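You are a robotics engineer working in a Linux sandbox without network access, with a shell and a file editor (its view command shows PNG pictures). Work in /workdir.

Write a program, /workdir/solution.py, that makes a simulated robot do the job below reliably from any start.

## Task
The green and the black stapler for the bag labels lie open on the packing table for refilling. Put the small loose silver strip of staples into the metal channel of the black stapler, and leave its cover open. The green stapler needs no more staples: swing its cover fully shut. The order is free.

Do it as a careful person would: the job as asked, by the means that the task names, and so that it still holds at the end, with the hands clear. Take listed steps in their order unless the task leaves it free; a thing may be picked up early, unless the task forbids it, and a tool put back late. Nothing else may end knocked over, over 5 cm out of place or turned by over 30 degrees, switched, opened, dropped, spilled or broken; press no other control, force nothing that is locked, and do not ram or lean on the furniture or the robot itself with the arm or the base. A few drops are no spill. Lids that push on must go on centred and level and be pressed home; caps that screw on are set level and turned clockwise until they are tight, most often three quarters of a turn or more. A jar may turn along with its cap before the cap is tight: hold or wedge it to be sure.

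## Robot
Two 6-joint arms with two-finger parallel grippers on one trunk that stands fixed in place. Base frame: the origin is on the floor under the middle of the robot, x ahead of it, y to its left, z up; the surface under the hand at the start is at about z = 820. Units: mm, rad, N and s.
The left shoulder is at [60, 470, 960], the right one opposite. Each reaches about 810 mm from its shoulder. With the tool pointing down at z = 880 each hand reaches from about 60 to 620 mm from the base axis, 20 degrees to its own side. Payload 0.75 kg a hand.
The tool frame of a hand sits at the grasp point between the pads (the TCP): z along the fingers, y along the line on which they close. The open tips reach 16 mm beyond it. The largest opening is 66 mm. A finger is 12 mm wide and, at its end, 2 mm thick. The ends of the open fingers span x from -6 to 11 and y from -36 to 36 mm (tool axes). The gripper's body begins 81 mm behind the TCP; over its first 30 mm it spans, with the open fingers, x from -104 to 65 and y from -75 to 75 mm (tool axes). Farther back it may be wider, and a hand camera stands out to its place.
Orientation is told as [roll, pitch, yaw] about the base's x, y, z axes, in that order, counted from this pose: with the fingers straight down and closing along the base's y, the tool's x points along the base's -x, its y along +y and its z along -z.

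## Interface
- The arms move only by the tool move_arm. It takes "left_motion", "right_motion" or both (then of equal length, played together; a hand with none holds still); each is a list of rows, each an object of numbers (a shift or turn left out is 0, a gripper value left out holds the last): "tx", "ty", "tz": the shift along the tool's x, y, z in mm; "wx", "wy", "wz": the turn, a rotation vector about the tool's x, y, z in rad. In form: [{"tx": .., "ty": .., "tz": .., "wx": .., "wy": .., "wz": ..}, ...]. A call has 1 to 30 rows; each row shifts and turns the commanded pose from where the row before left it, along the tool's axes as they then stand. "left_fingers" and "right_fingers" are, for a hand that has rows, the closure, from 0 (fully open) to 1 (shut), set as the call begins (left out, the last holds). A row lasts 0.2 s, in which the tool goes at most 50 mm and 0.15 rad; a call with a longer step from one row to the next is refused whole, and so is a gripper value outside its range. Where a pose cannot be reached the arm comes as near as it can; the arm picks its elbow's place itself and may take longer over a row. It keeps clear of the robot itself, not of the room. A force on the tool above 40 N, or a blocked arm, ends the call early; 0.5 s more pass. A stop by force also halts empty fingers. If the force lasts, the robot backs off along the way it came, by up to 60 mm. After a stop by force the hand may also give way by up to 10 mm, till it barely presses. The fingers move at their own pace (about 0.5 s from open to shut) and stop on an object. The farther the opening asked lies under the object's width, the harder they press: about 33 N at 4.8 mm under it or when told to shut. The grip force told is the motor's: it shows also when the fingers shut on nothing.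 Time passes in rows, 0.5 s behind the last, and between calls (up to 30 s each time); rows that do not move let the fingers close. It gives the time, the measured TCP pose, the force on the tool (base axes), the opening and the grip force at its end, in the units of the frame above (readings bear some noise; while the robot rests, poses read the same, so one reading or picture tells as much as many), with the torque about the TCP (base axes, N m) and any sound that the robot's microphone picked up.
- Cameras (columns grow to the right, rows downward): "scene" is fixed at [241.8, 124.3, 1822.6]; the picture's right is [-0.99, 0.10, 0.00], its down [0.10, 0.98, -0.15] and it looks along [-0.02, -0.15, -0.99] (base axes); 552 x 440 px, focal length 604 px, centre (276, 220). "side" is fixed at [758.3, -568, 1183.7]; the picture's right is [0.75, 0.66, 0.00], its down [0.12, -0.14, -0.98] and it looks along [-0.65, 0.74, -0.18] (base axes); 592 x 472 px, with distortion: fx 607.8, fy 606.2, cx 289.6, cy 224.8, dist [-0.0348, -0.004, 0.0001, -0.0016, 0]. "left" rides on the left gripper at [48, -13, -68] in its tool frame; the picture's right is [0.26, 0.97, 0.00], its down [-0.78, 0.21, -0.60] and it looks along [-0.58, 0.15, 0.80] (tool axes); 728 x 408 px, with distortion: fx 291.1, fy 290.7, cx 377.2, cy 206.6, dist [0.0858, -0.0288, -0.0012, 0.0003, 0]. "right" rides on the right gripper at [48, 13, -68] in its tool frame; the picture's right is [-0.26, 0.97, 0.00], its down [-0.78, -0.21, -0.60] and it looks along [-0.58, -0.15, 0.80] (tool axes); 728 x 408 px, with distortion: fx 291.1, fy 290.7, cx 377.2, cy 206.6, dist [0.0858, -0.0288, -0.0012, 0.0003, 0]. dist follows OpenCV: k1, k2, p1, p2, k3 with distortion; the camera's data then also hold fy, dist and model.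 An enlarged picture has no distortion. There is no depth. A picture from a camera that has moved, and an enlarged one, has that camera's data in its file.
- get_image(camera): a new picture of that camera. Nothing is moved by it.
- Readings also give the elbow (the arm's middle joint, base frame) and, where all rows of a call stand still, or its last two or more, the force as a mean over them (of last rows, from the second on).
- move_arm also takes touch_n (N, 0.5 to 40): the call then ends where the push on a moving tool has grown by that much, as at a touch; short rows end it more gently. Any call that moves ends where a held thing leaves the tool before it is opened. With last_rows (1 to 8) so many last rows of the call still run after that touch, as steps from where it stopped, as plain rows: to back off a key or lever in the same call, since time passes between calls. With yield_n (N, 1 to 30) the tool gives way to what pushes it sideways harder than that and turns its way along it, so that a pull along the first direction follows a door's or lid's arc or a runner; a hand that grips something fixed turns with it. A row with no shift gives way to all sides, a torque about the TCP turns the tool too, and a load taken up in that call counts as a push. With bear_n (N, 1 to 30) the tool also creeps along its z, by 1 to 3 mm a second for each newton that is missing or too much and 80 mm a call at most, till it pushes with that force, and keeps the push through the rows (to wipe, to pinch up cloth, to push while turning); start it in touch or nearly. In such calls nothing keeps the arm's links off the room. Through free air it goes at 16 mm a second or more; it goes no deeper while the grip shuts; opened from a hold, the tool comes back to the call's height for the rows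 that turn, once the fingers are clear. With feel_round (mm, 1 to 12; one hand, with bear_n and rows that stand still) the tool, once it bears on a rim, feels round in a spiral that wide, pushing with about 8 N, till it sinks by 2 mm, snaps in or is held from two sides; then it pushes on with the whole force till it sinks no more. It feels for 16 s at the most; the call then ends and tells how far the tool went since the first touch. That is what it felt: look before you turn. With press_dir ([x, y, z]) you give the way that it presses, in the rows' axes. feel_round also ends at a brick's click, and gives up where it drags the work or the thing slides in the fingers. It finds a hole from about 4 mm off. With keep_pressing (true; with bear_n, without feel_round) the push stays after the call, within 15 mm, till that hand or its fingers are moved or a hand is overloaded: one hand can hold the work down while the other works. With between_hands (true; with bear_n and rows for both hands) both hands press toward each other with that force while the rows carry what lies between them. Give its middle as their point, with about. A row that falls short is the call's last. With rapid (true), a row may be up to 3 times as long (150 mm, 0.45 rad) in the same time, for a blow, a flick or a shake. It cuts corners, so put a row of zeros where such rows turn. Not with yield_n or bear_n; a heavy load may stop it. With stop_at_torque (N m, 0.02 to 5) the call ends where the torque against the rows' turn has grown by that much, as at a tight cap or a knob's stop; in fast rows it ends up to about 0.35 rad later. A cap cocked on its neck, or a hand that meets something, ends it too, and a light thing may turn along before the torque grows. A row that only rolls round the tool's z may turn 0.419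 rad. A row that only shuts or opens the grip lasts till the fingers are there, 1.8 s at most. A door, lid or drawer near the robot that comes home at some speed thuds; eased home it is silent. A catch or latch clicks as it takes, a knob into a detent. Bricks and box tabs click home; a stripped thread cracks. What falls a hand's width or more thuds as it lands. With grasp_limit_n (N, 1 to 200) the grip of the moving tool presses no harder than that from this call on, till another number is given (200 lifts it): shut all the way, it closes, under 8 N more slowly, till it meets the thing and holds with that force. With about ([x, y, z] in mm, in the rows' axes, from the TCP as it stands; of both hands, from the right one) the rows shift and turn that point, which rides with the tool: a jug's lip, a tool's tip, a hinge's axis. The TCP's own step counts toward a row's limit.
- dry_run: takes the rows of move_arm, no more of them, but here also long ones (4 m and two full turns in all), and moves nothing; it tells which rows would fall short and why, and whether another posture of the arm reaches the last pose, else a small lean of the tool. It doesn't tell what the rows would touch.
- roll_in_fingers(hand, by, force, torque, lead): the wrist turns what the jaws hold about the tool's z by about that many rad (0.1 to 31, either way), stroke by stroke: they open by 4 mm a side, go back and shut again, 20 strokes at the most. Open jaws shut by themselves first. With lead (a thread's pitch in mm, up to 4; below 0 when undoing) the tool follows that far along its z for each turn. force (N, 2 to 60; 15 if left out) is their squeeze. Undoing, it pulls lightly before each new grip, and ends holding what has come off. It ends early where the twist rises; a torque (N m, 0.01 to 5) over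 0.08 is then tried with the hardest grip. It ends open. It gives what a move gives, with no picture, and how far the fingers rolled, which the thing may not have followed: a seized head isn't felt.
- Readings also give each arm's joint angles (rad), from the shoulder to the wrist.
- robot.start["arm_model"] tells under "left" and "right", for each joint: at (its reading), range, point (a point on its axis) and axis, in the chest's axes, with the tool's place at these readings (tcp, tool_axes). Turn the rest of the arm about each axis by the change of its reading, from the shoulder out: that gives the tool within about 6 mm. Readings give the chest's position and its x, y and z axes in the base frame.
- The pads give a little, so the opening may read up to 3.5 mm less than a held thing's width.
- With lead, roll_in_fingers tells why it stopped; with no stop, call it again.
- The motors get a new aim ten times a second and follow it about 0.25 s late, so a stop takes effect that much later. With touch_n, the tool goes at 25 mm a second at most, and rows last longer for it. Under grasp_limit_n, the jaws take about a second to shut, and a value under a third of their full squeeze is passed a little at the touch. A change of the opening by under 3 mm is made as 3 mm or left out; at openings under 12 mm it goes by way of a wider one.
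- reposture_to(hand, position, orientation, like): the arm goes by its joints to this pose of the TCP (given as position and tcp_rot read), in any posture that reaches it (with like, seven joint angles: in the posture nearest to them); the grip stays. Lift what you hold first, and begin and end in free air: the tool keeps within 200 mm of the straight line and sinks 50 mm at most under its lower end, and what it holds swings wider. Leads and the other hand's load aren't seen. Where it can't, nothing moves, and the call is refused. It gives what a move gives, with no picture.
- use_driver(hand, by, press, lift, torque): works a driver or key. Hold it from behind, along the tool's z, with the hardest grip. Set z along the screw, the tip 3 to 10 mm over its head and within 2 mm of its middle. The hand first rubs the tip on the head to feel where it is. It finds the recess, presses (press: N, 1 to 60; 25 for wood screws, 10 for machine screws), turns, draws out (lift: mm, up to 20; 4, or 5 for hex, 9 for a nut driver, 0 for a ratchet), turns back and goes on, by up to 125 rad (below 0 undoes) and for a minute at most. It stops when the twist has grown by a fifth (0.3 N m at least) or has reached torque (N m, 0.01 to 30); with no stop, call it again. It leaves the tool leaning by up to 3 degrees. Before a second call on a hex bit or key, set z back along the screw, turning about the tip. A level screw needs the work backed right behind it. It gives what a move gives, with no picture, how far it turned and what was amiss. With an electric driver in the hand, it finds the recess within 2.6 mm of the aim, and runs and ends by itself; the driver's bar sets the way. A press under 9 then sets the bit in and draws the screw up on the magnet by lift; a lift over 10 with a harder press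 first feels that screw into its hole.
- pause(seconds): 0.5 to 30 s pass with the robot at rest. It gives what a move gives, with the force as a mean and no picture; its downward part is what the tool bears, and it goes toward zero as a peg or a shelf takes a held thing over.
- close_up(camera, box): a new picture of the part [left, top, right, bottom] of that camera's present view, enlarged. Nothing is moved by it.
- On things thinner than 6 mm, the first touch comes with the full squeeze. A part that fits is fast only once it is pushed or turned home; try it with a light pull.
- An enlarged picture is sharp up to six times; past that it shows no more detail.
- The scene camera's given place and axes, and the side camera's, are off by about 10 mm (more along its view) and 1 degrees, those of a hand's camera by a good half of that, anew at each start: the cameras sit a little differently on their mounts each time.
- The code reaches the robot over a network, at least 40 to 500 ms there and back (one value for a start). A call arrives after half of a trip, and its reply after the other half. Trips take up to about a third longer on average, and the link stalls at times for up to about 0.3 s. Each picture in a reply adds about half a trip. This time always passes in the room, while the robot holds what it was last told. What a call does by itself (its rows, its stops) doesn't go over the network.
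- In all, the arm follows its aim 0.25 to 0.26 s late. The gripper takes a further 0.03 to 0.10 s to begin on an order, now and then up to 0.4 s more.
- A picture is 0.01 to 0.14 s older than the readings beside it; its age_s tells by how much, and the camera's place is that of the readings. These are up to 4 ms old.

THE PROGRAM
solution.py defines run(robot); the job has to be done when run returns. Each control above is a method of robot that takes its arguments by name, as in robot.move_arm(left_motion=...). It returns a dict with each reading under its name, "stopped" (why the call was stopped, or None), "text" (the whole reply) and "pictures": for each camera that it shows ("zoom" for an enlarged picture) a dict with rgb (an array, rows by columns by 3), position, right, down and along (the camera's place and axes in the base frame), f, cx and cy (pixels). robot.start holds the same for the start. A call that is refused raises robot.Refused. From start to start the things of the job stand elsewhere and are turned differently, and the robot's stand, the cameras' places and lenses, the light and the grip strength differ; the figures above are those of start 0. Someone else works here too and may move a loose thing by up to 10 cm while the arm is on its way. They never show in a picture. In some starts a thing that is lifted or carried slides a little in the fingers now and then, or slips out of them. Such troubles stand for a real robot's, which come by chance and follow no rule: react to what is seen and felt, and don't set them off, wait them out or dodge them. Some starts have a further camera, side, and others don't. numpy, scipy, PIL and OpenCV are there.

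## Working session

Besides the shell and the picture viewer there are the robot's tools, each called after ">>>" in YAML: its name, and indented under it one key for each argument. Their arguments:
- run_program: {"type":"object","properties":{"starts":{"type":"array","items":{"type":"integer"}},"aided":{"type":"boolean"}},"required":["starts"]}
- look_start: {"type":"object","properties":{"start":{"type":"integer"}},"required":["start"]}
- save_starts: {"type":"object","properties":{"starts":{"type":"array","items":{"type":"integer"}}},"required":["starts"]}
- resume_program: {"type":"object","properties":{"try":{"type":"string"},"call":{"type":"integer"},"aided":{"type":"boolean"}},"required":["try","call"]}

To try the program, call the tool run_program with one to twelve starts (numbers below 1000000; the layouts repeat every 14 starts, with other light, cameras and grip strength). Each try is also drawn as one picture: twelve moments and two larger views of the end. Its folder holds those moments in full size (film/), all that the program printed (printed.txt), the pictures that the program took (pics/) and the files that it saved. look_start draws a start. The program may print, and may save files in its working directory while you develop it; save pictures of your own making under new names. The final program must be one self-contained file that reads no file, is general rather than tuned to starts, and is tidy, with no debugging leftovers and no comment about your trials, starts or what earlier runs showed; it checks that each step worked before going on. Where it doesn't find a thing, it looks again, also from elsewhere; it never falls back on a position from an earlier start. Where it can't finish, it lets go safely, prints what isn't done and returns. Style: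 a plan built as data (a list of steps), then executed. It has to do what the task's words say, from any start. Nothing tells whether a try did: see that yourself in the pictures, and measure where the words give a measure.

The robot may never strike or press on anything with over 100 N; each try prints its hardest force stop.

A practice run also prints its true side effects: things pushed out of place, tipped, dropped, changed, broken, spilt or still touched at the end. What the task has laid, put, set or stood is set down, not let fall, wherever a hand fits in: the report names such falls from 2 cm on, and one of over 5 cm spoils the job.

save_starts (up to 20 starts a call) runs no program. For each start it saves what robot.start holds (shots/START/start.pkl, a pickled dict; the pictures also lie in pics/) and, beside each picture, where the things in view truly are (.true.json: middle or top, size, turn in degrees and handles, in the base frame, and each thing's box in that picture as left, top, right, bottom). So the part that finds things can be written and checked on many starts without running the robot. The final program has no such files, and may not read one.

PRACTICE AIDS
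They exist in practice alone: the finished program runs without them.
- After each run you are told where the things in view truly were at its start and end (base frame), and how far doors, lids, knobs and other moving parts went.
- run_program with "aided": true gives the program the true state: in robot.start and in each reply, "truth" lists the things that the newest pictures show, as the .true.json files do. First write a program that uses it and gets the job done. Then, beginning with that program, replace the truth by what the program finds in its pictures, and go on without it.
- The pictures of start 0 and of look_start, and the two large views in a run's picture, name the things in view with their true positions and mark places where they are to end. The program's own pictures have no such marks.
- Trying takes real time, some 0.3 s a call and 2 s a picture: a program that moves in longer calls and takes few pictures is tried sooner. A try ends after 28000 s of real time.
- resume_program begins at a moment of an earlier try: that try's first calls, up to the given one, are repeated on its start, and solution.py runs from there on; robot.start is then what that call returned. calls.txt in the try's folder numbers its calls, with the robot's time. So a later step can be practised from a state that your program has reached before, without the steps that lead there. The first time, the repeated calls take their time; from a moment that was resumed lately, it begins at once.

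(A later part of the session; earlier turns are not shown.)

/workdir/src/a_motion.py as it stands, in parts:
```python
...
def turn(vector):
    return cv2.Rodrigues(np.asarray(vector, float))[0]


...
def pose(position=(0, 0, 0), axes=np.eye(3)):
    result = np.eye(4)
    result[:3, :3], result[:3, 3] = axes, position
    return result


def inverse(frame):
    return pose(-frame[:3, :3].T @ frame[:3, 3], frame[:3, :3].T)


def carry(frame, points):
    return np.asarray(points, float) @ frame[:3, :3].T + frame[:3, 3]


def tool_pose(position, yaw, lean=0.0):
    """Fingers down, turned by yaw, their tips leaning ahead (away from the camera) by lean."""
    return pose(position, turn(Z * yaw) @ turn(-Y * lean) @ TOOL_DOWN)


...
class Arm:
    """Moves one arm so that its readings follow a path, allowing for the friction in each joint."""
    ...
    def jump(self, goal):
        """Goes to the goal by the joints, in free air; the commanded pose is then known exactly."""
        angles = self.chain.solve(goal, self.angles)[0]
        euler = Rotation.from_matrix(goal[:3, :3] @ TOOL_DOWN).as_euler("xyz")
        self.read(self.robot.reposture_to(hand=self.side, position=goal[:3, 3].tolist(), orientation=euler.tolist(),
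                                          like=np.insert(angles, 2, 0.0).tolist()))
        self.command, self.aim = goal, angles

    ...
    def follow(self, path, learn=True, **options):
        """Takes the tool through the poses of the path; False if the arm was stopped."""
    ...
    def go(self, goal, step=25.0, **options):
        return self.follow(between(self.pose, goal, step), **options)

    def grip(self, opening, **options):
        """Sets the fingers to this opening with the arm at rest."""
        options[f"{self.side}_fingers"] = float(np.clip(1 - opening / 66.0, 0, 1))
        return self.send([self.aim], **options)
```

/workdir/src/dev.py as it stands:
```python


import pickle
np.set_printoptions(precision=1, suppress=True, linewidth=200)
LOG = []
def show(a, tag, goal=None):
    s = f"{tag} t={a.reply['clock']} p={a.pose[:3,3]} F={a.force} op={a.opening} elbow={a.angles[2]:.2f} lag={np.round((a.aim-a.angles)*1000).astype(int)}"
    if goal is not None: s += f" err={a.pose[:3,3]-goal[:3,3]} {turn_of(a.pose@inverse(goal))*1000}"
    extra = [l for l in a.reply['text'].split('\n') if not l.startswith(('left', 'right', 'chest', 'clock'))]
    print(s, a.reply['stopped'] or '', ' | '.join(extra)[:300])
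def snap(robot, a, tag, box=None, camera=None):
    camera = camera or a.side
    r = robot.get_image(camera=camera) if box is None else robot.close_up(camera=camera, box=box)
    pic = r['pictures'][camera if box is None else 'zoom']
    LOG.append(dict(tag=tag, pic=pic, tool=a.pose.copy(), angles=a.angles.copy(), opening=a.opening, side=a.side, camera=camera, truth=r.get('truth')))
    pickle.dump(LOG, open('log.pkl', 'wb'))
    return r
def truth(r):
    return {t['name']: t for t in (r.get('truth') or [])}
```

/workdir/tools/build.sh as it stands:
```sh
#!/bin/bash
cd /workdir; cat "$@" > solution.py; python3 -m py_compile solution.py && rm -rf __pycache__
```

>>> run_program:
  starts: [2]
  aided: true

```text
start 2: the program ran to its end; ended at 38 s after 42 calls; force stops 0; side effects: green stapler was pushed out of place; picture: runs/005_start2/film.png
truly, at the start (base frame, mm): staple strip middle [319.0, 237.0, 822.0], turned -21.0 degrees; black stapler staple channel top [382.0, 28.0, 848.0], turned -45.0 degrees; green stapler cover middle [300.0, -120.0, 865.0], turned to 125.0 degrees (shut 4.0, open 125.0); black stapler cover middle [295.0, 115.0, 872.0], turned to 125.0 degrees (shut 4.0, open 125.0); green stapler magazine middle [365.0, -185.0, 843.0], turned to 14.0 degrees (shut 14.0, open 0.0); black stapler magazine middle [372.0, 38.0, 845.0], turned to 14.0 degrees (shut 14.0, open 0.0); green stapler middle [362.0, -182.0, 835.0], turned -45.0 degrees; black stapler middle [369.0, 41.0, 835.0], turned -45.0 degrees; paper label middle [482.0, 48.0, 820.0], its own corners [[470.0, 16.0, 820.0], [500.0, 19.0, 820.0], [494.0, 80.0, 820.0], [464.0, 77.0, 820.0]], 100% lying open; sweet bun middle [514.0, 131.0,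 839.0]; sweet bun middle [513.0, 188.0, 838.0]; sweet bun middle [571.0, 129.0, 839.0]; open film bag middle [571.0, 158.0, 835.0]; sweet bun middle [571.0, 187.0, 839.0]; staple drawer middle [412.0, 80.0, 725.0], slid to 0.0 (shut 0.0, open 300.0); labelled bun bag middle [588.0, -322.0, 856.0], turned -120.0 degrees
truly, at the end (base frame, mm): staple strip middle [319.0, 237.0, 822.0], turned -21.0 degrees; black stapler staple channel top [382.0, 28.0, 848.0], turned -45.0 degrees; green stapler cover middle [422.0, -241.0, 884.0], turned to 39.1 degrees (shut 4.0, open 125.0); green stapler magazine middle [441.0, -260.0, 843.0], turned to 14.0 degrees (shut 14.0, open 0.0); green stapler middle [439.0, -257.0, 835.0], turned -46.0 degrees; labelled bun bag middle [588.0, -322.0, 856.0], turned -120.0 degrees; black stapler cover middle [295.0, 115.0, 872.0], turned to 125.0 degrees (shut 4.0, open 125.0); labelled bun bag middle [681.0, -178.0, 907.0], turned 7.0 degrees; labelled bun bag middle [688.0, -255.0, 948.0], turned 5.0 degrees; black stapler magazine middle [372.0, 38.0, 845.0], turned to 14.0 degrees (shut 14.0, open 0.0); black stapler middle [369.0, 41.0, 835.0], turned -45.0 degrees; labelled bun bag middle [693.0, -204.0, 851.0], turned 3.0 degrees; paper label middle [482.0, 48.0, 820.0], its own corners [[470.0, 16.0, 820.0], [500.0, 19.0, 820.0], [494.0, 80.0, 820.0], [464.0, 77.0, 820.0]], 100% lying open; labelled bun bag middle [678.0, -387.0, 864.0], turned 126.0 degrees; sweet bun middle [514.0, 131.0, 839.0]; sweet bun middle [513.0, 188.0, 838.0]
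truly, parts that move: green stapler cover turns from 4 (shut) to 125 (open) degrees: 125 at the start, 39.1 to 125 on the way, 39.1 at the end; black stapler cover turns from 4 (shut) to 125 (open) degrees: 125 at the start, 125 to 125 on the way, 125 at the end; green stapler magazine turns from 14 (shut) to 0 (open) degrees: 14 at the start, 14 to 14 on the way, 14 at the end; black stapler magazine turns from 14 (shut) to 0 (open) degrees: 14 at the start, 14 to 14 on the way, 14 at the end; staple drawer slides from 0 (shut) to 300 (open) mm: 0 at the start, 0 to 0 on the way, 0 at the end
5.0, 0), ('cover', 46.7, [388.0, -207.0, 887.0], None, None), ('magazine', 14.0, [411.0, -230.0, 843.0], None, None)]
ang28 t=30.6 p=[ 395.4 -212.9  903.3] F=[2.3 1.5 5.5] op=0.0 elbow=1.66 lag=[ -5  -2   6   6 -10  -1] err=[-0.8  1.3  1. ] [1.1 3.8 1.7]  
     [('', None, [417.0, -236.0, 835.0], -45.0, 0), ('cover', 41.8, [399.0, -218.0, 885.0], None, None), ('magazine', 14.0, [420.0, -239.0, 843.0], None, None)]
ang22 t=31.9 p=[ 399.5 -217.9  893.8] F=[1.4 1.6 6.4] op=0.0 elbow=1.67 lag=[ 0 -3  4 -3 -7  4] err=[ 0.1 -0.5 -0.2] [1.1 3.8 1.7]  
     [('', None, [425.0, -244.0, 835.0], -46.0, 0), ('cover', 40.6, [408.0, -227.0, 885.0], None, None), ('magazine', 14.0, [428.0, -247.0, 843.0], None, None)]
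ang19 t=32.9 p=[ 400.4 -218.8  889.9] F=[1.2 1.6 5.8] op=0.0 elbow=1.67 lag=[-4 -1  2  1 -6 -2] err=[-0.4 -0.   0.2] [-3.9 -1.1  1.7]  
     [('', None, [428.0, -247.0, 835.0], -46.0, 0), ('cover', 39.9, [412.0, -230.0, 884.0], None, None), ('magazine', 14.0, [431.0, -250.0, 843.0], None, None)]
ang17 t=33.8 p=[ 401.5 -218.4  887. ] F=[2.  0.7 7.6] op=0.0 elbow=1.67 lag=[-5 -1  3  6 -3 -5] err=[-0.1  1.2  0.2] [ 2.4 -0.4 -4. ]  
     [('', None, [430.0, -249.0, 835.0], -46.0, 0), ('cover', 39.6, [413.0, -232.0, 884.0], None, None), ('magazine', 14.0, [433.0, -252.0, 843.0], None, None)]
ang15 t=34.7 p=[ 402.2 -220.7  882.9] F=[0.4 0.1 5.8] op=0.0 elbow=1.68 lag=[-5 -5  4  2 -6 -3] err=[-0.1 -0.4 -0.9] [-6.   1.   4.3]  
     [('', None, [434.0, -253.0, 835.0], -46.0, 0), ('cover', 39.2, [417.0, -236.0, 884.0], None, None), ('magazine', 14.0, [437.0, -256.0, 843.0], None, None)]
ang13 t=35.5 p=[ 402.5 -221.1  880.5] F=[2.4 2.9 5.7] op=0.0 elbow=1.68 lag=[-3 -2  1  5 -5 -1] err=[-0.5 -0.1 -0.3] [ 1.8  3.1 -1.4]  
     [('', None, [435.0, -254.0, 835.0], -46.0, 0), ('cover', 39.2, [419.0, -237.0, 884.0], None, None), ('magazine', 14.0, [438.0, -257.0, 843.0], None, None)]
ang11 t=36.4 p=[ 403.9 -222.5  877.4] F=[1.7 1.9 6.8] op=0.0 elbow=1.68 lag=[-2 -2  1  1 -5 -1] err=[ 0.3 -0.9 -0.4] [-3.9 -1.1  1.7]  
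     [('', None, [438.0, -257.0, 835.0], -46.0, 0), ('cover', 39.1, [422.0, -240.0, 884.0], None, None), ('magazine', 14.0, [441.0, -260.0, 843.0], None, None)]
up t=38.1 p=[ 405.  -224.2  955.4] F=[-0.4  1.4 -8.9] op=0.0 elbow=1.55 lag=[ -1 -44 -10   3   3   2] err=[ 1.1 -1.7 -2. ] [-8.4  1.4 -3.8]  
     [('', None, [439.0, -257.0, 835.0], -46.0, 0), ('cover', 39.1, [422.0, -241.0, 884.0], None, None), ('magazine', 14.0, [441.0, -260.0, 843.0], None, None)]
```

```bash
cd /workdir; R=$(ls -d runs/* | tail -1); head -20 $R/printed.txt | cut -c1-220; python3 - $R <<'E'
import cv2,glob,numpy as np,sys
fs=sorted(glob.glob(sys.argv[1]+'/pics/*side.png'))[2:]
fs=fs[:8]+fs[-4:]
ims=[cv2.imread(f)[200:472,270:592] for f in fs]
cv2.imwrite('/workdir/view/a.png',np.vstack([np.hstack(ims[:4]),np.hstack(ims[4:8]),np.hstack(ims[8:12])]))
E
```

```text
hi t=2.7 p=[246.1 -68.8 968.3] F=[-3.2 -9.8  0.8] op=50.0 elbow=1.27 lag=[ 0 -2 -9 -3  1 -1] err=[-0.9 -1.8 -3.6] [-9.8  4.9 -0.6]  
     [('', None, [362.0, -182.0, 835.0], -45.0, 0), ('cover', 125.0, [300.0, -120.0, 865.0], None, None), ('magazine', 14.0, [365.0, -185.0, 843.0], None, None)]
round t=4.3 p=[274.6 -95.4 899.7] F=[0.7 1.6 4.6] op=50.0 elbow=1.50 lag=[-5 -5  6 -2 -8 -1] err=[-0.7 -0.1 -2.9] [-5.7 -2.  -3.1]  
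     [('', None, [362.0, -182.0, 835.0], -45.0, 0), ('cover', 125.0, [300.0, -120.0, 865.0], None, None), ('magazine', 14.0, [365.0, -185.0, 843.0], None, None)]
grip t=6.8 p=[275.4 -96.4 896.2] F=[-3.1 -7.5  0.7] op=23.2 elbow=1.50 lag=[-3 -8 -3  0  4  0] err=[ 0.1 -1.1 -6.4] [-6.9 -0.8  0.9]  
     [('', None, [363.0, -183.0, 836.0], -44.0, 1), ('cover', 125.0, [298.0, -122.0, 865.0], None, None), ('magazine', 14.0, [366.0, -186.0, 844.0], None, None)]
turn20 t=8.9 p=[ 291.6 -113.9  914.8] F=[ 9.1 17.4 -1.3] op=23.0 elbow=1.61 lag=[ -7 -41   0   8  -2  -9] err=[-0.9 -0.4 -4.1] [-7.2 -0.   1.5]  
     [('', None, [366.0, -187.0, 836.0], -44.0, 1), ('cover', 110.8, [308.0, -132.0, 876.0], None, None), ('magazine', 14.0, [369.0, -190.0, 844.0], None, None)]
turn40 t=10.8 p=[ 314.4 -135.6  931.3] F=[ 8.3 10.7 -3.3] op=23.0 elbow=1.66 lag=[ -6 -39   0   8   6  -5] err=[ 0.3 -0.5 -0.7] [-0.9 -2.1  2.3]  
     [('', None, [370.0, -188.0, 837.0], -44.0, 2), ('cover', 92.2, [322.0, -143.0, 888.0], None, None), ('magazine', 14.0, [373.0, -192.0, 845.0], None, None)]
turn60 t=12.7 p=[ 337.5 -158.8  933.1] F=[-13.9  -7.4  -2.2] op=23.0 elbow=1.67 lag=[ -6  -3 -11   9   6  -5] err=[ 0.  -0.3 -0.8] [-1.1 -0.6  0.2]  
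     [('', None, [372.0, -189.0, 836.0], -45.0, 1), ('cover', 71.1, [335.0, -155.0, 890.0], None, None), ('magazine', 14.0, [374.0, -193.0, 844.0], None, None)]
open t=14.6 p=[ 338.3 -159.4  932.7] F=[-2.8 -2.6 -1.5] op=50.0 elbow=1.67 lag=[-4 -4 -9 11  6 -9]  
     [('', None, [372.0, -190.0, 835.0], -45.0, 0), ('cover', 71.0, [337.0, -155.0, 889.0], None, None), ('magazine', 14.0, [375.0, -193.0, 843.0], None, None)]
away t=16.1 p=[ 359.  -181.5  983. ] F=[ 0.   2.6 -9.1] op=50.0 elbow=1.55 lag=[ -4 -39 -16  -2   8   5]  
     [('', None, [372.0, -190.0, 835.0], -45.0, 0), ('cover', 71.0, [337.0, -155.0, 889.0], None, None), ('magazine', 14.0, [375.0, -193.0, 843.0], None, None)]
ang60 t=26.4 p=[ 370.8 -188.9  935.2] F=[-12.   -7.7  -1.3] op=0.0 elbow=1.63 lag=[ -1  -3 -12  -6   4  -4] err=[ 0.7 -0.8 -0.5] [ 3.9  3.9 -3.6]  
     [('', None, [390.0, -208.0, 835.0], -46.0, 0), ('cover', 53.2, [366.0, -184.0, 888.0], None, None), ('magazine', 14.0, [393.0, -212.0, 843.0], None, None)]
ang40 t=28.9 p=[ 388.3 -207.1  916.8] F=[1.2 2.  6.1] op=0.0 elbow=1.65 lag=[-2 -1  0 -3 -2  3] err=[ 0.3 -1.1 -0.4] [-1.1 -3.9  8.1]  
     [('', None, [408.0, -227.0, 835.0], -45.0, 0), ('cover', 46.7, [388.0, -207.0, 887.0], None, None), ('magazine', 14.0, [411.0, -230.0, 843.0], None, None)]
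```

View /workdir/view/a.png

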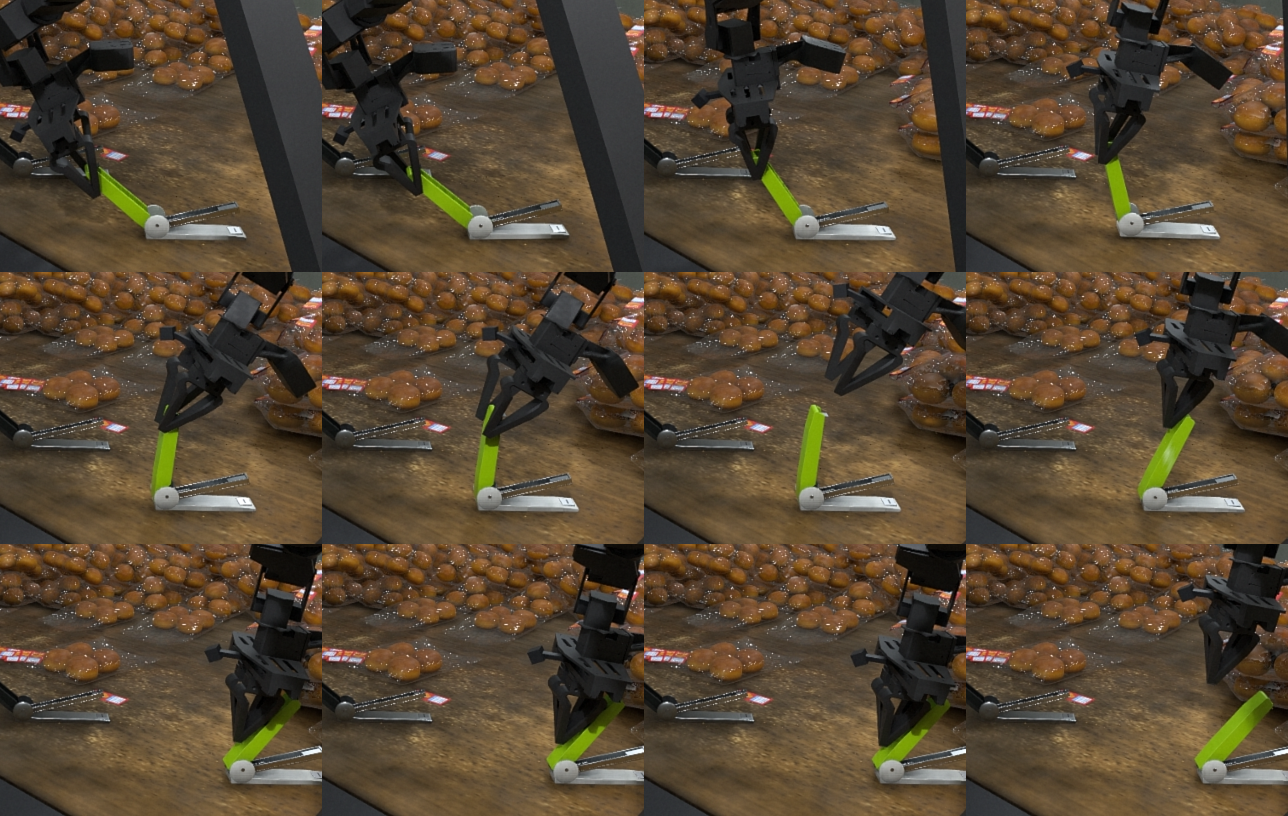

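```bash
cd /workdir; cat > src/t_green.py <<'E'
def run(robot):
    A=Arm(robot,'right'); t=truth(robot.start)
    yaw=-np.pi/4
    u=np.array([np.cos(yaw),np.sin(yaw),0]); v=np.cross(Z,u)
    def at(r,ang,off,lean):
        a=np.radians(ang); d=u*np.cos(a)+Z*np.sin(a); n=-u*np.sin(a)+Z*np.cos(a)
        T=tool_pose(piv+d*r+n*off,yaw,np.radians(lean)); return T@pose([0,0,-16])
    def st(tag,g=None):
        show(A,tag,g)
        r=snap(robot,A,tag,camera='side'); t=truth(r)
        print('    ',[(k[14:],v.get('now'),v.get('pivot'),v.get('yaw'),v.get('tilt')) for k,v in sorted(t.items()) if 'green' in k])
        return t
    for k in range(2):
        piv=np.array(t['green stapler cover']['pivot']); now=t['green stapler cover']['now']+14
        g=at(80,now,4 if k==0 else -2,30); hi=g@pose([0,0,-70])
        if k==0: A.jump(hi); A.grip(50)
        else: A.go(hi)
        A.go(g); A.go(g)
        A.grip(0,grasp_limit_n=10); st('grip',g)
        T0=A.pose.copy(); P=pose(piv)
        path=[P@pose(axes=turn(v*np.radians(a)))@inverse(P)@T0 for a in np.arange(3,61 if k==0 else now-24,3)]
        A.follow(path); st('turned',path[-1])
        A.grip(50)
        A.go(A.pose@pose([0,0,-60])); t=st('away')
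    piv=np.array(t['green stapler cover']['pivot']); now=t['green stapler cover']['now']+14
    A.grip(0)
    A.go(at(85,now,50,0))
    for ang in [now,24,20,17,14,11,8,5,2]:
        if ang>now: continue
        g=at(85,ang,8,0); A.go(g,step=4,learn=ang>=now); st(f'ang{ang}',g)
    g=A.pose.copy(); g[2,3]+=80; A.go(g); st('up',g)
    snap(robot,A,'end',camera='side',box=[410,360,560,460])
E
tools/build.sh src/a_motion.py src/dev.py src/t_green.py
```

```text
(no output)
```

>>> run_program:
  starts: [2]
  aided: true

```text
start 2: the program ran to its end; ended at 47 s after 40 calls; force stops 0; side effects: none; picture: runs/006_start2/film.png
truly, at the start (base frame, mm): staple strip middle [319.0, 237.0, 822.0], turned -21.0 degrees; black stapler staple channel top [382.0, 28.0, 848.0], turned -45.0 degrees; green stapler cover middle [300.0, -120.0, 865.0], turned to 125.0 degrees (shut 4.0, open 125.0); black stapler cover middle [295.0, 115.0, 872.0], turned to 125.0 degrees (shut 4.0, open 125.0); green stapler magazine middle [365.0, -185.0, 843.0], turned to 14.0 degrees (shut 14.0, open 0.0); black stapler magazine middle [372.0, 38.0, 845.0], turned to 14.0 degrees (shut 14.0, open 0.0); green stapler middle [362.0, -182.0, 835.0], turned -45.0 degrees; black stapler middle [369.0, 41.0, 835.0], turned -45.0 degrees; paper label middle [482.0, 48.0, 820.0], its own corners [[470.0, 16.0, 820.0], [500.0, 19.0, 820.0], [494.0, 80.0, 820.0], [464.0, 77.0, 820.0]], 100% lying open; sweet bun middle [514.0, 131.0, 839.0]; sweet bun middle [513.0, 188.0, 838.0]; sweet bun middle [571.0, 129.0, 839.0]; open film bag middle [571.0, 158.0, 835.0]; sweet bun middle [571.0, 187.0, 839.0]; staple drawer middle [412.0, 80.0, 725.0], slid to 0.0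 (shut 0.0, open 300.0); labelled bun bag middle [588.0, -322.0, 856.0], turned -120.0 degrees
truly, at the end (base frame, mm): staple strip middle [319.0, 237.0, 822.0], turned -21.0 degrees; black stapler staple channel top [382.0, 28.0, 848.0], turned -45.0 degrees; green stapler cover middle [378.0, -193.0, 863.0], turned to 4.5 degrees (shut 4.0, open 125.0); green stapler magazine middle [382.0, -197.0, 843.0], turned to 14.0 degrees (shut 14.0, open 0.0); green stapler middle [379.0, -194.0, 835.0], turned -48.0 degrees; labelled bun bag middle [588.0, -322.0, 856.0], turned -120.0 degrees; black stapler cover middle [295.0, 115.0, 872.0], turned to 125.0 degrees (shut 4.0, open 125.0); black stapler magazine middle [372.0, 38.0, 845.0], turned to 14.0 degrees (shut 14.0, open 0.0); labelled bun bag middle [681.0, -178.0, 907.0], turned 7.0 degrees; labelled bun bag middle [688.0, -255.0, 948.0], turned 5.0 degrees; black stapler middle [369.0, 41.0, 835.0], turned -45.0 degrees; paper label middle [482.0, 48.0, 820.0], its own corners [[470.0, 16.0, 820.0], [500.0, 19.0, 820.0], [494.0, 80.0, 820.0], [464.0, 77.0, 820.0]], 100% lying open; labelled bun bag middle [693.0, -204.0, 851.0], turned 3.0 degrees; labelled bun bag middle [678.0, -387.0, 864.0], turned 126.0 degrees; sweet bun middle [514.0, 131.0, 839.0]; staple drawer middle [412.0, 80.0, 725.0], slid to 0.0 (shut 0.0, open 300.0)
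truly, parts that move: green stapler cover turns from 4 (shut) to 125 (open) degrees: 125 at the start, 2.5 to 125 on the way, 4.5 at the end; black stapler cover turns from 4 (shut) to 125 (open) degrees: 125 at the start, 125 to 125 on the way, 125 at the end; green stapler magazine turns from 14 (shut) to 0 (open) degrees: 14 at the start, -0 to 14 on the way, 14 at the end; black stapler magazine turns from 14 (shut) to 0 (open) degrees: 14 at the start, 14 to 14 on the way, 14 at the end; staple drawer slides from 0 (shut) to 300 (open) mm: 0 at the start, 0 to 0 on the way, 0 at the end
, 841.0], None, None)]
away t=30.8 p=[ 414.  -231.5  935.6] F=[-0.4  0.9 -9.2] op=50.2 elbow=1.51 lag=[ -1 -44 -12  -4   4   2]  
     [('', None, None, -48.0, 0), ('cover', 4.5, [340.0, -155.0, 839.0], None, None), ('magazine', 14.0, [340.0, -155.0, 839.0], None, None)]
ang18.5 t=38.6 p=[ 395.4 -210.3  890.6] F=[1.  1.4 7.8] op=0.0 elbow=1.70 lag=[-4  3 -2 -1 -1 -3] err=[ 0.2 -0.1  1. ] [ 0.  -5.7  3.4]  
     [('', None, None, -47.0, 0), ('cover', 4.3, [341.0, -156.0, 840.0], None, None), ('magazine', 10.5, [341.0, -156.0, 840.0], None, None)]
ang17 t=39.5 p=[ 396.5 -211.2  887.9] F=[-0.1  0.4  7.3] op=0.0 elbow=1.69 lag=[-1  2  0  5 -4 -3] err=[ 0.7 -0.4  0.4] [ 1.4  1.4 -3.6]  
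     [('', None, None, -47.0, 0), ('cover', 4.2, [341.0, -156.0, 839.0], None, None), ('magazine', 8.5, [341.0, -156.0, 839.0], None, None)]
ang14 t=40.5 p=[ 397.4 -212.2  883.6] F=[1.5 2.2 7. ] op=0.0 elbow=1.70 lag=[-2  0  3  0 -7 -6] err=[ 0.4 -0.2  0.3] [-3.5  0.7 -1.6]  
     [('', None, None, -47.0, 0), ('cover', 4.1, [341.0, -156.0, 839.0], None, None), ('magazine', 5.9, [341.0, -156.0, 839.0], None, None)]
ang11 t=41.6 p=[ 398.4 -212.6  879.3] F=[3.1 2.9 9.2] op=0.0 elbow=1.71 lag=[-3  4 -4  6  4 -2] err=[0.5 0.3 0.2] [ 5.  -4.9  0.4]  
     [('', None, None, -47.0, 0), ('cover', 4.1, [341.0, -155.0, 839.0], None, None), ('magazine', 3.0, [341.0, -155.0, 839.0], None, None)]
ang8 t=42.7 p=[ 399.4 -213.3  875.9] F=[1.4 2.8 9.1] op=0.0 elbow=1.71 lag=[-2  4 -2 -2 -1  2] err=[0.7 0.4 1.1] [ 5.  -2.1  1.4]  
     [('', None, None, -47.0, 0), ('cover', 4.0, [341.0, -155.0, 839.0], None, None), ('magazine', 0.5, [341.0, -155.0, 839.0], None, None)]
ang5 t=43.8 p=[ 400.  -213.5  874.1] F=[ 1.5  1.8 12. ] op=0.0 elbow=1.72 lag=[-3 10 -1 -3 -2  3] err=[0.6 0.9 3.7] [ 5.  -7.8  2.4]  
     [('', None, None, -47.0, 0), ('cover', 3.2, [341.0, -155.0, 839.0], None, None), ('magazine', -0.0, [341.0, -155.0, 839.0], None, None)]
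ang2 t=45.1 p=[ 400.9 -213.4  873.1] F=[-1.1  0.9 16.4] op=0.0 elbow=1.71 lag=[ -5  15   6   1 -12   1] err=[1.  1.5 7.1] [ 5.7 -8.5  2.4]  
     [('', None, None, -47.0, 0), ('cover', 2.5, [342.0, -155.0, 839.0], None, None), ('magazine', -0.0, [342.0, -155.0, 839.0], None, None)]
up t=46.9 p=[ 400.8 -214.2  952. ] F=[ 0.9  0.1 -8.6] op=0.0 elbow=1.59 lag=[ -4 -38 -19   1  11  -5] err=[-0.1 -0.8 -1.1] [ 0.7 -0.7 -8. ]  
     [('', None, None, -48.0, 0), ('cover', 4.5, [348.0, -160.0, 839.0], None, None), ('magazine', 14.0, [348.0, -160.0, 839.0], None, None)]
```

```bash
cd /workdir; R=$(ls -d runs/* | tail -1); head -14 $R/printed.txt | cut -c1-220; python3 - $R <<'E'
import cv2,glob,numpy as np,sys
fs=sorted(glob.glob(sys.argv[1]+'/pics/*side.png'))[3:]
fs=fs[:7]+fs[-4:]
ims=[cv2.imread(f)[200:472,270:592] for f in fs]+[cv2.resize(cv2.imread(glob.glob(sys.argv[1]+'/pics/*zoom.png')[0]),(322,272))]
cv2.imwrite('/workdir/view/a.png',np.vstack([np.hstack(ims[:4]),np.hstack(ims[4:8]),np.hstack(ims[8:12])]))
E
```

```text
grip t=7.2 p=[ 280.4 -100.8  898.5] F=[ 5.4 16.8  0.6] op=23.2 elbow=1.52 lag=[ -1 -41   2  -3  -2   1] err=[ 0.6 -1.  -3.8] [-5.5  0.6  2.9]  
     [('', None, None, -44.0, 0), ('cover', 125.0, [329.0, -151.0, 840.0], None, None), ('magazine', 14.0, [329.0, -151.0, 840.0], None, None)]
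turned t=11.8 p=[ 340.7 -162.7  928.3] F=[-12.3  -6.9  -1.2] op=23.2 elbow=1.68 lag=[ -4   2 -17   8  10  -5] err=[-0.8 -0.8 -1. ] [-2.6 -4.7  0.2]  
     [('', None, None, -45.0, 1), ('cover', 68.2, [336.0, -155.0, 840.0], None, None), ('magazine', 14.0, [336.0, -155.0, 840.0], None, None)]
away t=15.1 p=[ 361.3 -184.3  979.6] F=[ 0.2  1.2 -8.8] op=50.2 elbow=1.55 lag=[ -4 -38 -19  -3   9   5]  
     [('', None, None, -45.0, 0), ('cover', 68.2, [336.0, -155.0, 839.0], None, None), ('magazine', 14.0, [336.0, -155.0, 839.0], None, None)]
grip t=22.8 p=[ 341.4 -157.2  931. ] F=[-1.8 -3.3  3.2] op=23.2 elbow=1.61 lag=[ -2  -5 -10  -2   0   0] err=[ 2.   1.2 -0.8] [4.4 0.7 2.9]  
     [('', None, None, -45.0, 0), ('cover', 68.2, [336.0, -155.0, 840.0], None, None), ('magazine', 14.0, [336.0, -155.0, 840.0], None, None)]
turned t=27.5 p=[ 393.8 -210.8  883.8] F=[-15.3  -6.4  -0.4] op=23.2 elbow=1.64 lag=[ -4  -1 -16   8   9  -2] err=[-0.4 -0.8 -0.8] [-1.5 -1.1  2.2]  heard: click
     [('', None, None, -46.0, 6), ('cover', 4.5, [340.0, -155.0, 841.0], None, None), ('magazine', 14.0, [340.0, -155.0, 841.0], None, None)]
away t=30.8 p=[ 414.  -231.5  935.6] F=[-0.4  0.9 -9.2] op=50.2 elbow=1.51 lag=[ -1 -44 -12  -4   4   2]  
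     [('', None, None, -48.0, 0), ('cover', 4.5, [340.0, -155.0, 839.0], None, None), ('magazine', 14.0, [340.0, -155.0, 839.0], None, None)]
ang18.5 t=38.6 p=[ 395.4 -210.3  890.6] F=[1.  1.4 7.8] op=0.0 elbow=1.70 lag=[-4  3 -2 -1 -1 -3] err=[ 0.2 -0.1  1. ] [ 0.  -5.7  3.4]  
     [('', None, None, -47.0, 0), ('cover', 4.3, [341.0, -156.0, 840.0], None, None), ('magazine', 10.5, [341.0, -156.0, 840.0], None, None)]
```

View /workdir/view/a.png

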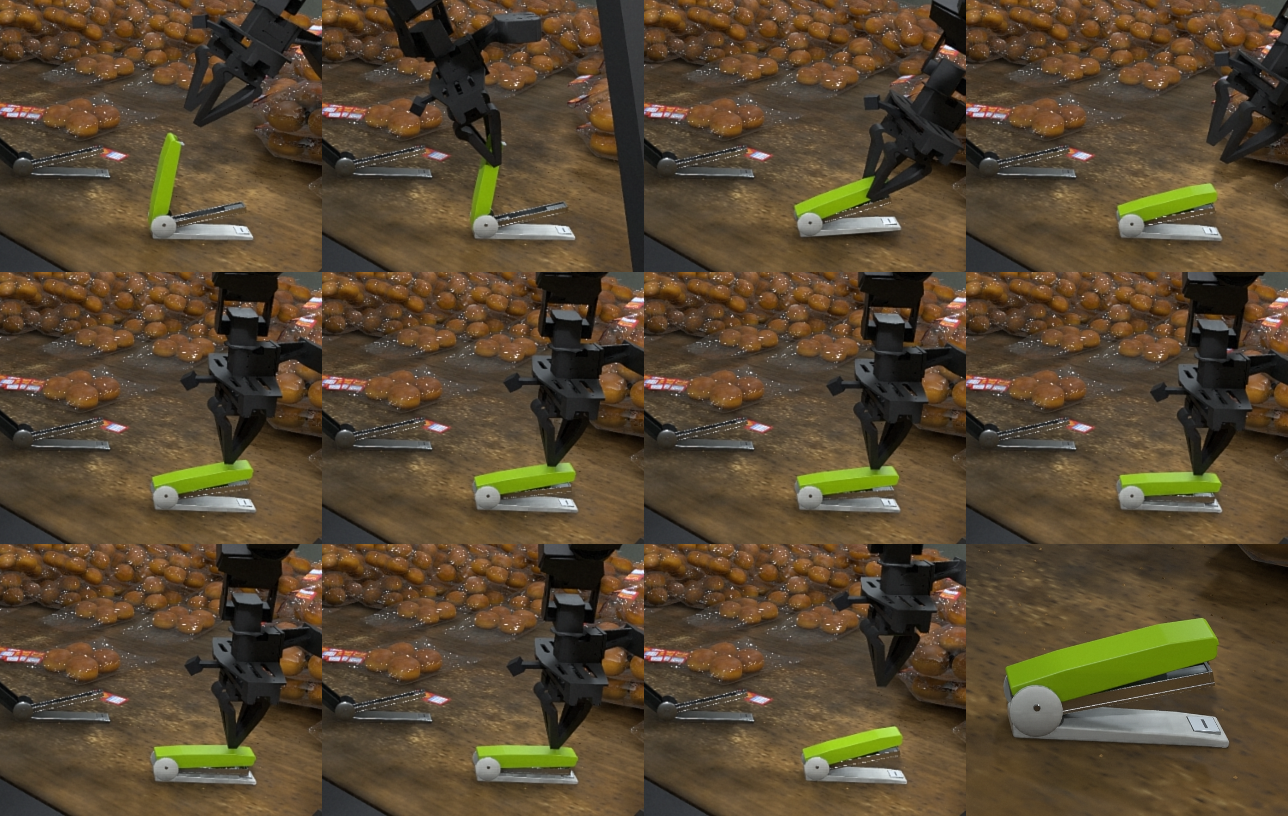

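```bash
cd /workdir
cat > src/t_data.py <<'E'
def run(robot):
    A=Arm(robot,'left'); t=truth(robot.start)
    piv=np.array(t['black stapler cover']['pivot']); sp=np.array(t['staple strip']['centre']); syaw=np.radians(t['staple strip']['yaw'])
    yaw=-np.pi/4; u=np.array([np.cos(yaw),np.sin(yaw),0]); v=np.cross(Z,u)
    B=Arm(robot,'right'); B.jump(tool_pose([300,-420,1100],0.3))
    def zoom(tag,point,k):
        pic=LOG[-1]['pic']; d=point-pic['position']
        x=pic['cx']+pic['f']*(d@pic['right'])/(d@pic['along']); y=pic['cy']+pic['f']*(d@pic['down'])/(d@pic['along'])
        w,h=364/k,204/k; x=np.clip(x,w,728-w); y=np.clip(y,h,408-h)
        snap(robot,A,tag,box=[int(x-w),int(y-h),int(x+w),int(y+h)])
    def view(tag,point,yw,lean,dist,k):
        T=tool_pose([0,0,0],yw,np.radians(lean)); c=T[:3,:3]@np.array([48,-13,-68]); d=T[:3,:3]@np.array([-0.62,0.15,0.77])
        T[:3,3]=point-d*dist-c
        if T[2,3]<950: 
            hi=T.copy(); hi[2,3]=960
        A.go(T); show(A,tag,T); snap(robot,A,tag)
        if k: zoom(tag+'z',point,k)
    A.jump(tool_pose([300,150,1050],yaw))
    c=piv+u*55+Z*5
    view('b0',c,yaw,-20,260,1.6); view('b1',c,yaw,0,220,1.3); view('b2',c,yaw+0.7,0,220,2); view('b3',c,yaw+1.57,0,220,2); view('b4',c-u*50+Z*20,yaw+1.57,0,260,1.6)
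    view('b5',c,yaw+0.8,10,200,2); view('b6',c,yaw-0.8,10,200,2); view('b7',c,yaw-1.57,15,220,2); view('b8',c,yaw-1.57,-10,240,2)
    view('b9',c+u*15,yaw,0,200,1.6); view('b10',c+u*15,yaw,14,160,1.6); view('b11',c+u*15,yaw,20,130,2)
    A.go(tool_pose(c+Z*150,yaw))
    syaw=(syaw+np.pi/2)%np.pi-np.pi/2
    view('s0',sp,syaw,0,250,4); view('s1',sp,syaw+0.8,0,170,4); view('s2',sp,syaw,0,160,4); view('s3',sp,syaw,0,125,3)
    A.go(tool_pose([300,300,900],0))
    for o in (66,45,25,13,0):
        A.grip(o); show(A,'f'); snap(robot,A,f'f{o}'); 
        for sg in ((-1,1) if o>30 else (0,)):
            snap(robot,A,f'f{o}'); LOG[-1]['skip']=1
            zoom(f'f{o}z{sg}',carry(A.pose,[0,sg*o/2,10]),4); LOG.pop(-2)
    A.go(tool_pose([300,300,960],0))
    snap(robot,A,'end',box=[0,0,728,408])
E
tools/build.sh src/a_motion.py src/dev.py src/t_data.py
```

```text
(no output)
```

>>> run_program:
  starts: [0]
  aided: true

```text
start 0: the program ran to its end; ended at 84 s after 78 calls; force stops 1, the hardest at 40 N; side effects: none; picture: runs/007_start0/film.png
truly, at the start (base frame, mm): staple strip middle [419.0, 202.0, 822.0], turned 165.0 degrees; black stapler staple channel top [382.0, 28.0, 848.0], turned -45.0 degrees; green stapler cover middle [300.0, -120.0, 865.0], turned to 125.0 degrees (shut 4.0, open 125.0); black stapler cover middle [295.0, 115.0, 872.0], turned to 125.0 degrees (shut 4.0, open 125.0); black stapler magazine middle [372.0, 38.0, 845.0], turned to 14.0 degrees (shut 14.0, open 0.0); black stapler middle [369.0, 41.0, 835.0], turned -45.0 degrees; green stapler magazine middle [365.0, -185.0, 843.0], turned to 14.0 degrees (shut 14.0, open 0.0); green stapler middle [362.0, -182.0, 835.0], turned -45.0 degrees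; paper label middle [482.0, 48.0, 820.0], its own corners [[470.0, 16.0, 820.0], [500.0, 19.0, 820.0], [494.0, 80.0, 820.0], [464.0, 77.0, 820.0]], 100% lying open; sweet bun middle [514.0, 131.0, 839.0]; sweet bun middle [513.0, 188.0, 838.0]; sweet bun middle [571.0, 129.0, 839.0]; open film bag middle [571.0, 157.0, 835.0]; sweet bun middle [571.0, 187.0, 839.0]; paper label middle [493.0, 305.0, 821.0], its own corners [[492.0, 339.0, 821.0], [465.0, 325.0, 821.0], [494.0, 270.0, 820.0], [521.0, 285.0, 820.0]], 100% lying open; paper label middle [532.0, 262.0, 821.0], its own corners [[498.0, 258.0, 821.0], [514.0, 233.0, 820.0], [566.0, 266.0, 820.0], [550.0, 291.0, 821.0]], 100% lying open
truly, at the end (base frame, mm): staple strip middle [381.0, 277.0, 822.0], turned 164.0 degrees; black stapler staple channel top [382.0, 28.0, 848.0], turned -45.0 degrees; green stapler cover middle [300.0, -120.0, 865.0], turned to 125.0 degrees (shut 4.0, open 125.0); black stapler cover middle [295.0, 115.0, 872.0], turned to 125.0 degrees (shut 4.0, open 125.0); paper label middle [482.0, 322.0, 820.0], its own corners [[475.0, 356.0, 821.0], [451.0, 337.0, 820.0], [489.0, 288.0, 820.0], [513.0, 307.0, 820.0]], 100% lying open; paper label middle [493.0, 305.0, 821.0], its own corners [[492.0, 339.0, 821.0], [465.0, 325.0, 821.0], [494.0, 270.0, 820.0], [521.0, 285.0, 820.0]], 100% lying open; paper label middle [490.0, 350.0, 820.0], its own corners [[457.0, 341.0, 820.0], [476.0, 318.0, 820.0], [523.0, 358.0, 820.0], [504.0, 381.0, 821.0]], 100% lying open; paper label middle [486.0, 368.0, 820.0], its own corners [[452.0, 365.0, 820.0], [467.0, 339.0, 820.0], [520.0, 370.0, 820.0], [505.0, 396.0, 820.0]], 100% lying open; paper label middle [498.0, 326.0, 821.0], its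 own corners [[502.0, 292.0, 821.0], [527.0, 308.0, 821.0], [494.0, 360.0, 821.0], [469.0, 344.0, 821.0]], 100% lying open; paper label middle [508.0, 296.0, 821.0], its own corners [[475.0, 285.0, 821.0], [496.0, 264.0, 820.0], [541.0, 307.0, 820.0], [520.0, 328.0, 821.0]], 100% lying open; paper label middle [518.0, 332.0, 820.0], its own corners [[518.0, 297.0, 820.0], [545.0, 311.0, 820.0], [518.0, 366.0, 821.0], [491.0, 353.0, 821.0]], 100% lying open; paper label middle [526.0, 278.0, 821.0], its own corners [[493.0, 269.0, 821.0], [512.0, 246.0, 820.0], [559.0, 286.0, 820.0], [540.0, 309.0, 821.0]], 100% lying open; sweet bun middle [513.0, 188.0, 838.0]; paper label middle [532.0, 262.0, 821.0], its own corners [[498.0, 258.0, 821.0], [514.0, 233.0, 820.0], [566.0, 266.0, 820.0], [550.0, 291.0, 821.0]], 100% lying open; black stapler middle [369.0, 41.0, 835.0], turned -45.0 degrees; black stapler magazine middle [372.0, 38.0, 845.0], turned to 14.0 degrees (shut 14.0, open 0.0)
truly, parts that move: green stapler cover turns from 4 (shut) to 125 (open) degrees: 125 at the start, 125 to 125 on the way, 125 at the end; black stapler cover turns from 4 (shut) to 125 (open) degrees: 125 at the start, 125 to 125 on the way, 125 at the end; black stapler magazine turns from 14 (shut) to 0 (open) degrees: 14 at the start, 14 to 14 on the way, 14 at the end; green stapler magazine turns from 14 (shut) to 0 (open) degrees: 14 at the start, 14 to 14 on the way, 14 at the end
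tops so far: 1, the hardest at 40 N
b6 t=28.0 p=[355.1 127.4 923.4] F=[-9.4  8.1 -4.5] op=66.0 elbow=1.65 lag=[  0 -12  -4  -6  10   3] err=[ 1.9 -3.7  7.9] [-19.5  -3.6   0.1]  stops so far: 1, the hardest at 40 N
b7 t=31.8 p=[439.6 129.9 925.1] F=[-19.2  12.8  -3.8] op=66.0 elbow=1.18 lag=[ 0 -2 -5 -3  9 -1] err=[ 6.  -4.3  6. ] [-14.5 -17.    1.3]  stops so far: 1, the hardest at 40 N
b8 t=35.0 p=[410.7 110.7 982.6] F=[-2.1  4.5 -9.8] op=66.0 elbow=1.09 lag=[  7 -40   1 -10   8   8] err=[ 2.3 -2.6  6.1] [-15.7  -8.   -0.5]  stops so far: 1, the hardest at 40 N
b9 t=40.4 p=[314.9  71.1 931.7] F=[ 13.  -19.9   1.7] op=66.0 elbow=1.39 lag=[  7 -37  13  -2   4  11] err=[ 1.2 -1.1  1.7] [-9.2 -6.3 -3.6]  stops so far: 1, the hardest at 40 N
b10 t=42.9 p=[327.   66.5 885.4] F=[ 10.8 -17.   -2.1] op=66.0 elbow=1.65 lag=[  7 -42  21 -12  -8  11] err=[-0.1 -0.8  0.2] [2.4 5.2 0.9]  stops so far: 1, the hardest at 40 N
b11 t=45.6 p=[346.7  56.2 861.7] F=[-1.4 -0.1  3.9] op=66.0 elbow=1.69 lag=[  2   0  15 -10   1   7] err=[ 1.2  0.9 -1.3] [-2.  -0.7  5.1]  stops so far: 1, the hardest at 40 N
s0 t=51.7 p=[309.8 203.8 949.1] F=[ 11.4 -12.8   1.2] op=66.0 elbow=1.85 lag=[  2 -38  21  -8   0  13] err=[ 0.5 -2.2  2.6] [-12.6  -0.8  -0.2]  stops so far: 1, the hardest at 40 N
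s1 t=55.6 p=[375.2 161.5 885.2] F=[-12.1  12.2  -0.5] op=66.0 elbow=1.62 lag=[-1  0 -2 -8  3 11] err=[-0.9 -0.3  0.3] [-0.2 -3.6 -4.2]  stops so far: 1, the hardest at 40 N
s2 t=59.5 p=[365.6 203.7 875.6] F=[ 13.3 -12.5  -2. ] op=66.0 elbow=1.80 lag=[ -1 -41  16 -11   6   7] err=[-1.1 -0.9 -1.6] [-3.3  3.  -5.2]  stops so far: 1, the hardest at 40 N
s3 t=62.0 p=[386.9 204.8 849.3] F=[-13.6  10.2   2.6] op=66.0 elbow=1.76 lag=[ -1   2  -9 -13   8   9] err=[-2.1  0.7 -1. ] [-1.1  3.4 -3.2]  stops so far: 1, the hardest at 40 N
f t=66.4 p=[301.2 300.2 899.6] F=[11.5 -8.9 -3.5] op=66.0 elbow=2.21 lag=[  2 -35  10 -11  23  19]  stops so far: 1, the hardest at 40 N
f t=70.2 p=[299.8 301.  899.5] F=[ 7.2 -3.8 -4.7] op=45.0 elbow=2.21 lag=[  2 -33   7 -14  19  16]  stops so far: 1, the hardest at 40 N
f t=74.3 p=[299.6 301.3 899.6] F=[11.1 -9.7 -0.6] op=24.9 elbow=2.21 lag=[  3 -32   6 -14  19  16]  stops so far: 1, the hardest at 40 N
f t=77.0 p=[299.4 301.7 899.6] F=[10.9 -8.4 -1.9] op=12.9 elbow=2.22 lag=[  4 -31   5 -14  19  17]  stops so far: 1, the hardest at 40 N
f t=80.0 p=[299.  302.4 899.3] F=[ 6.8 -4.8 -4. ] op=0.0 elbow=2.22 lag=[  1 -28   1  -8  22   3]  stops so far: 1, the hardest at 40 N
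```

```bash
cd /workdir; R=runs/007_start0; head -6 $R/printed.txt | cut -c1-260; cat > tools/logv.py <<'E'
import sys,pickle,cv2,numpy as np
def sheet(ims,cols,out,sc=1):
    ims=[cv2.resize(i,None,fx=sc,fy=sc,interpolation=cv2.INTER_AREA if sc<1 else cv2.INTER_CUBIC) for i in ims] if sc!=1 else ims
    h=max(i.shape[0] for i in ims); w=max(i.shape[1] for i in ims); rows=(len(ims)+cols-1)//cols
    M=np.zeros((rows*h,cols*w,3),np.uint8)
    for k,i in enumerate(ims): M[k//cols*h:k//cols*h+i.shape[0],k%cols*w:k%cols*w+i.shape[1]]=i
    cv2.imwrite(out,M)
def bgr(e,gamma=1):
    im=np.ascontiguousarray(e['pic']['rgb'][...,::-1])
    if gamma!=1: im=(255*(im/255.)**gamma).astype(np.uint8)
    cv2.putText(im,e['tag'],(4,14),0,0.5,(0,255,255),1); return im
if __name__=='__main__':
    L=pickle.load(open(sys.argv[1]+'/log.pkl','rb')); tags=sys.argv[6:]
    if not tags: print([e['tag'] for e in L])
    else: sheet([bgr(e,float(sys.argv[5])) for t in tags for e in L if e['tag']==t],int(sys.argv[3]),sys.argv[2],float(sys.argv[4]))
E
python3 tools/logv.py $R; python3 tools/logv.py $R view/a.png 2 1.2 0.8 b0z b2z b3z b4z b6z b7z b10z b11z;  python3 tools/logv.py $R view/b.png 2 1.2 0.55 f66z-1 f66z1 f25z0 f13z0 f0z0 f13 s2 s3
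```

```text
b0 t=5.3 p=[ 307.    66.6 1002.5] F=[-16.6  27.8 -11. ] op=66.0 elbow=0.69 lag=[  2   2 -26   7  12   9] err=[-0.3  0.6 -4.4] [ 7.6  2.2 -2. ]  
b1 t=8.1 p=[292.   89.9 942.5] F=[ 10.4 -16.7   1.7] op=66.0 elbow=1.49 lag=[  3 -43   9  -5 -13   7] err=[-0.2  0.4 -2.9] [9.2 6.4 1.4]  
b2 t=11.8 p=[279.8  29.7 943.2] F=[-9.1 21.2 -6.3] op=66.0 elbow=1.23 lag=[  4  -3 -19  -1   5   7] err=[ 0.7  1.  -2.2] [7.2 2.4 1.4]  
b3 t=15.6 p=[320.3 -34.2 941.8] F=[-17.2  31.8  -7.5] op=66.0 elbow=0.55 lag=[ -2   9 -49   1  24   4] err=[-0.2  1.3 -3.6] [2.8 2.8 4.4]  
b4 t=18.1 p=[307.5 -28.3 949. ] F=[-14.2  28.6  -6.2] op=66.0 elbow=0.64 lag=[0 0 0 0 0 0] err=[ 35.7  -6.4 -47.2] [16.2  6.4  9.5] stopped in row 4 (left hand): the force on the tool passed its limit at 40 N (the readings are from after the stop); the command
b5 t=22.1 p=[281.6  19.1 916.9] F=[  9.6 -22.8   0. ] op=66.0 elbow=1.34 lag=[  6 -43  16  -7   0  -2] err=[ 2.2 -3.7  1.4] [-15.7  -3.7  -1.4]  stops so far: 1, the hardest at 40 N
['b0', 'b0z', 'b1', 'b1z', 'b2', 'b2z', 'b3', 'b3z', 'b4', 'b4z', 'b5', 'b5z', 'b6', 'b6z', 'b7', 'b7z', 'b8', 'b8z', 'b9', 'b9z', 'b10', 'b10z', 'b11', 'b11z', 's0', 's0z', 's1', 's1z', 's2', 's2z', 's3', 's3z', 'f66', 'f66z-1', 'f66z1', 'f45', 'f45z-1', 'f45z1', 'f25', 'f25z0', 'f13', 'f13z0', 'f0', 'f0z0', 'end']
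```

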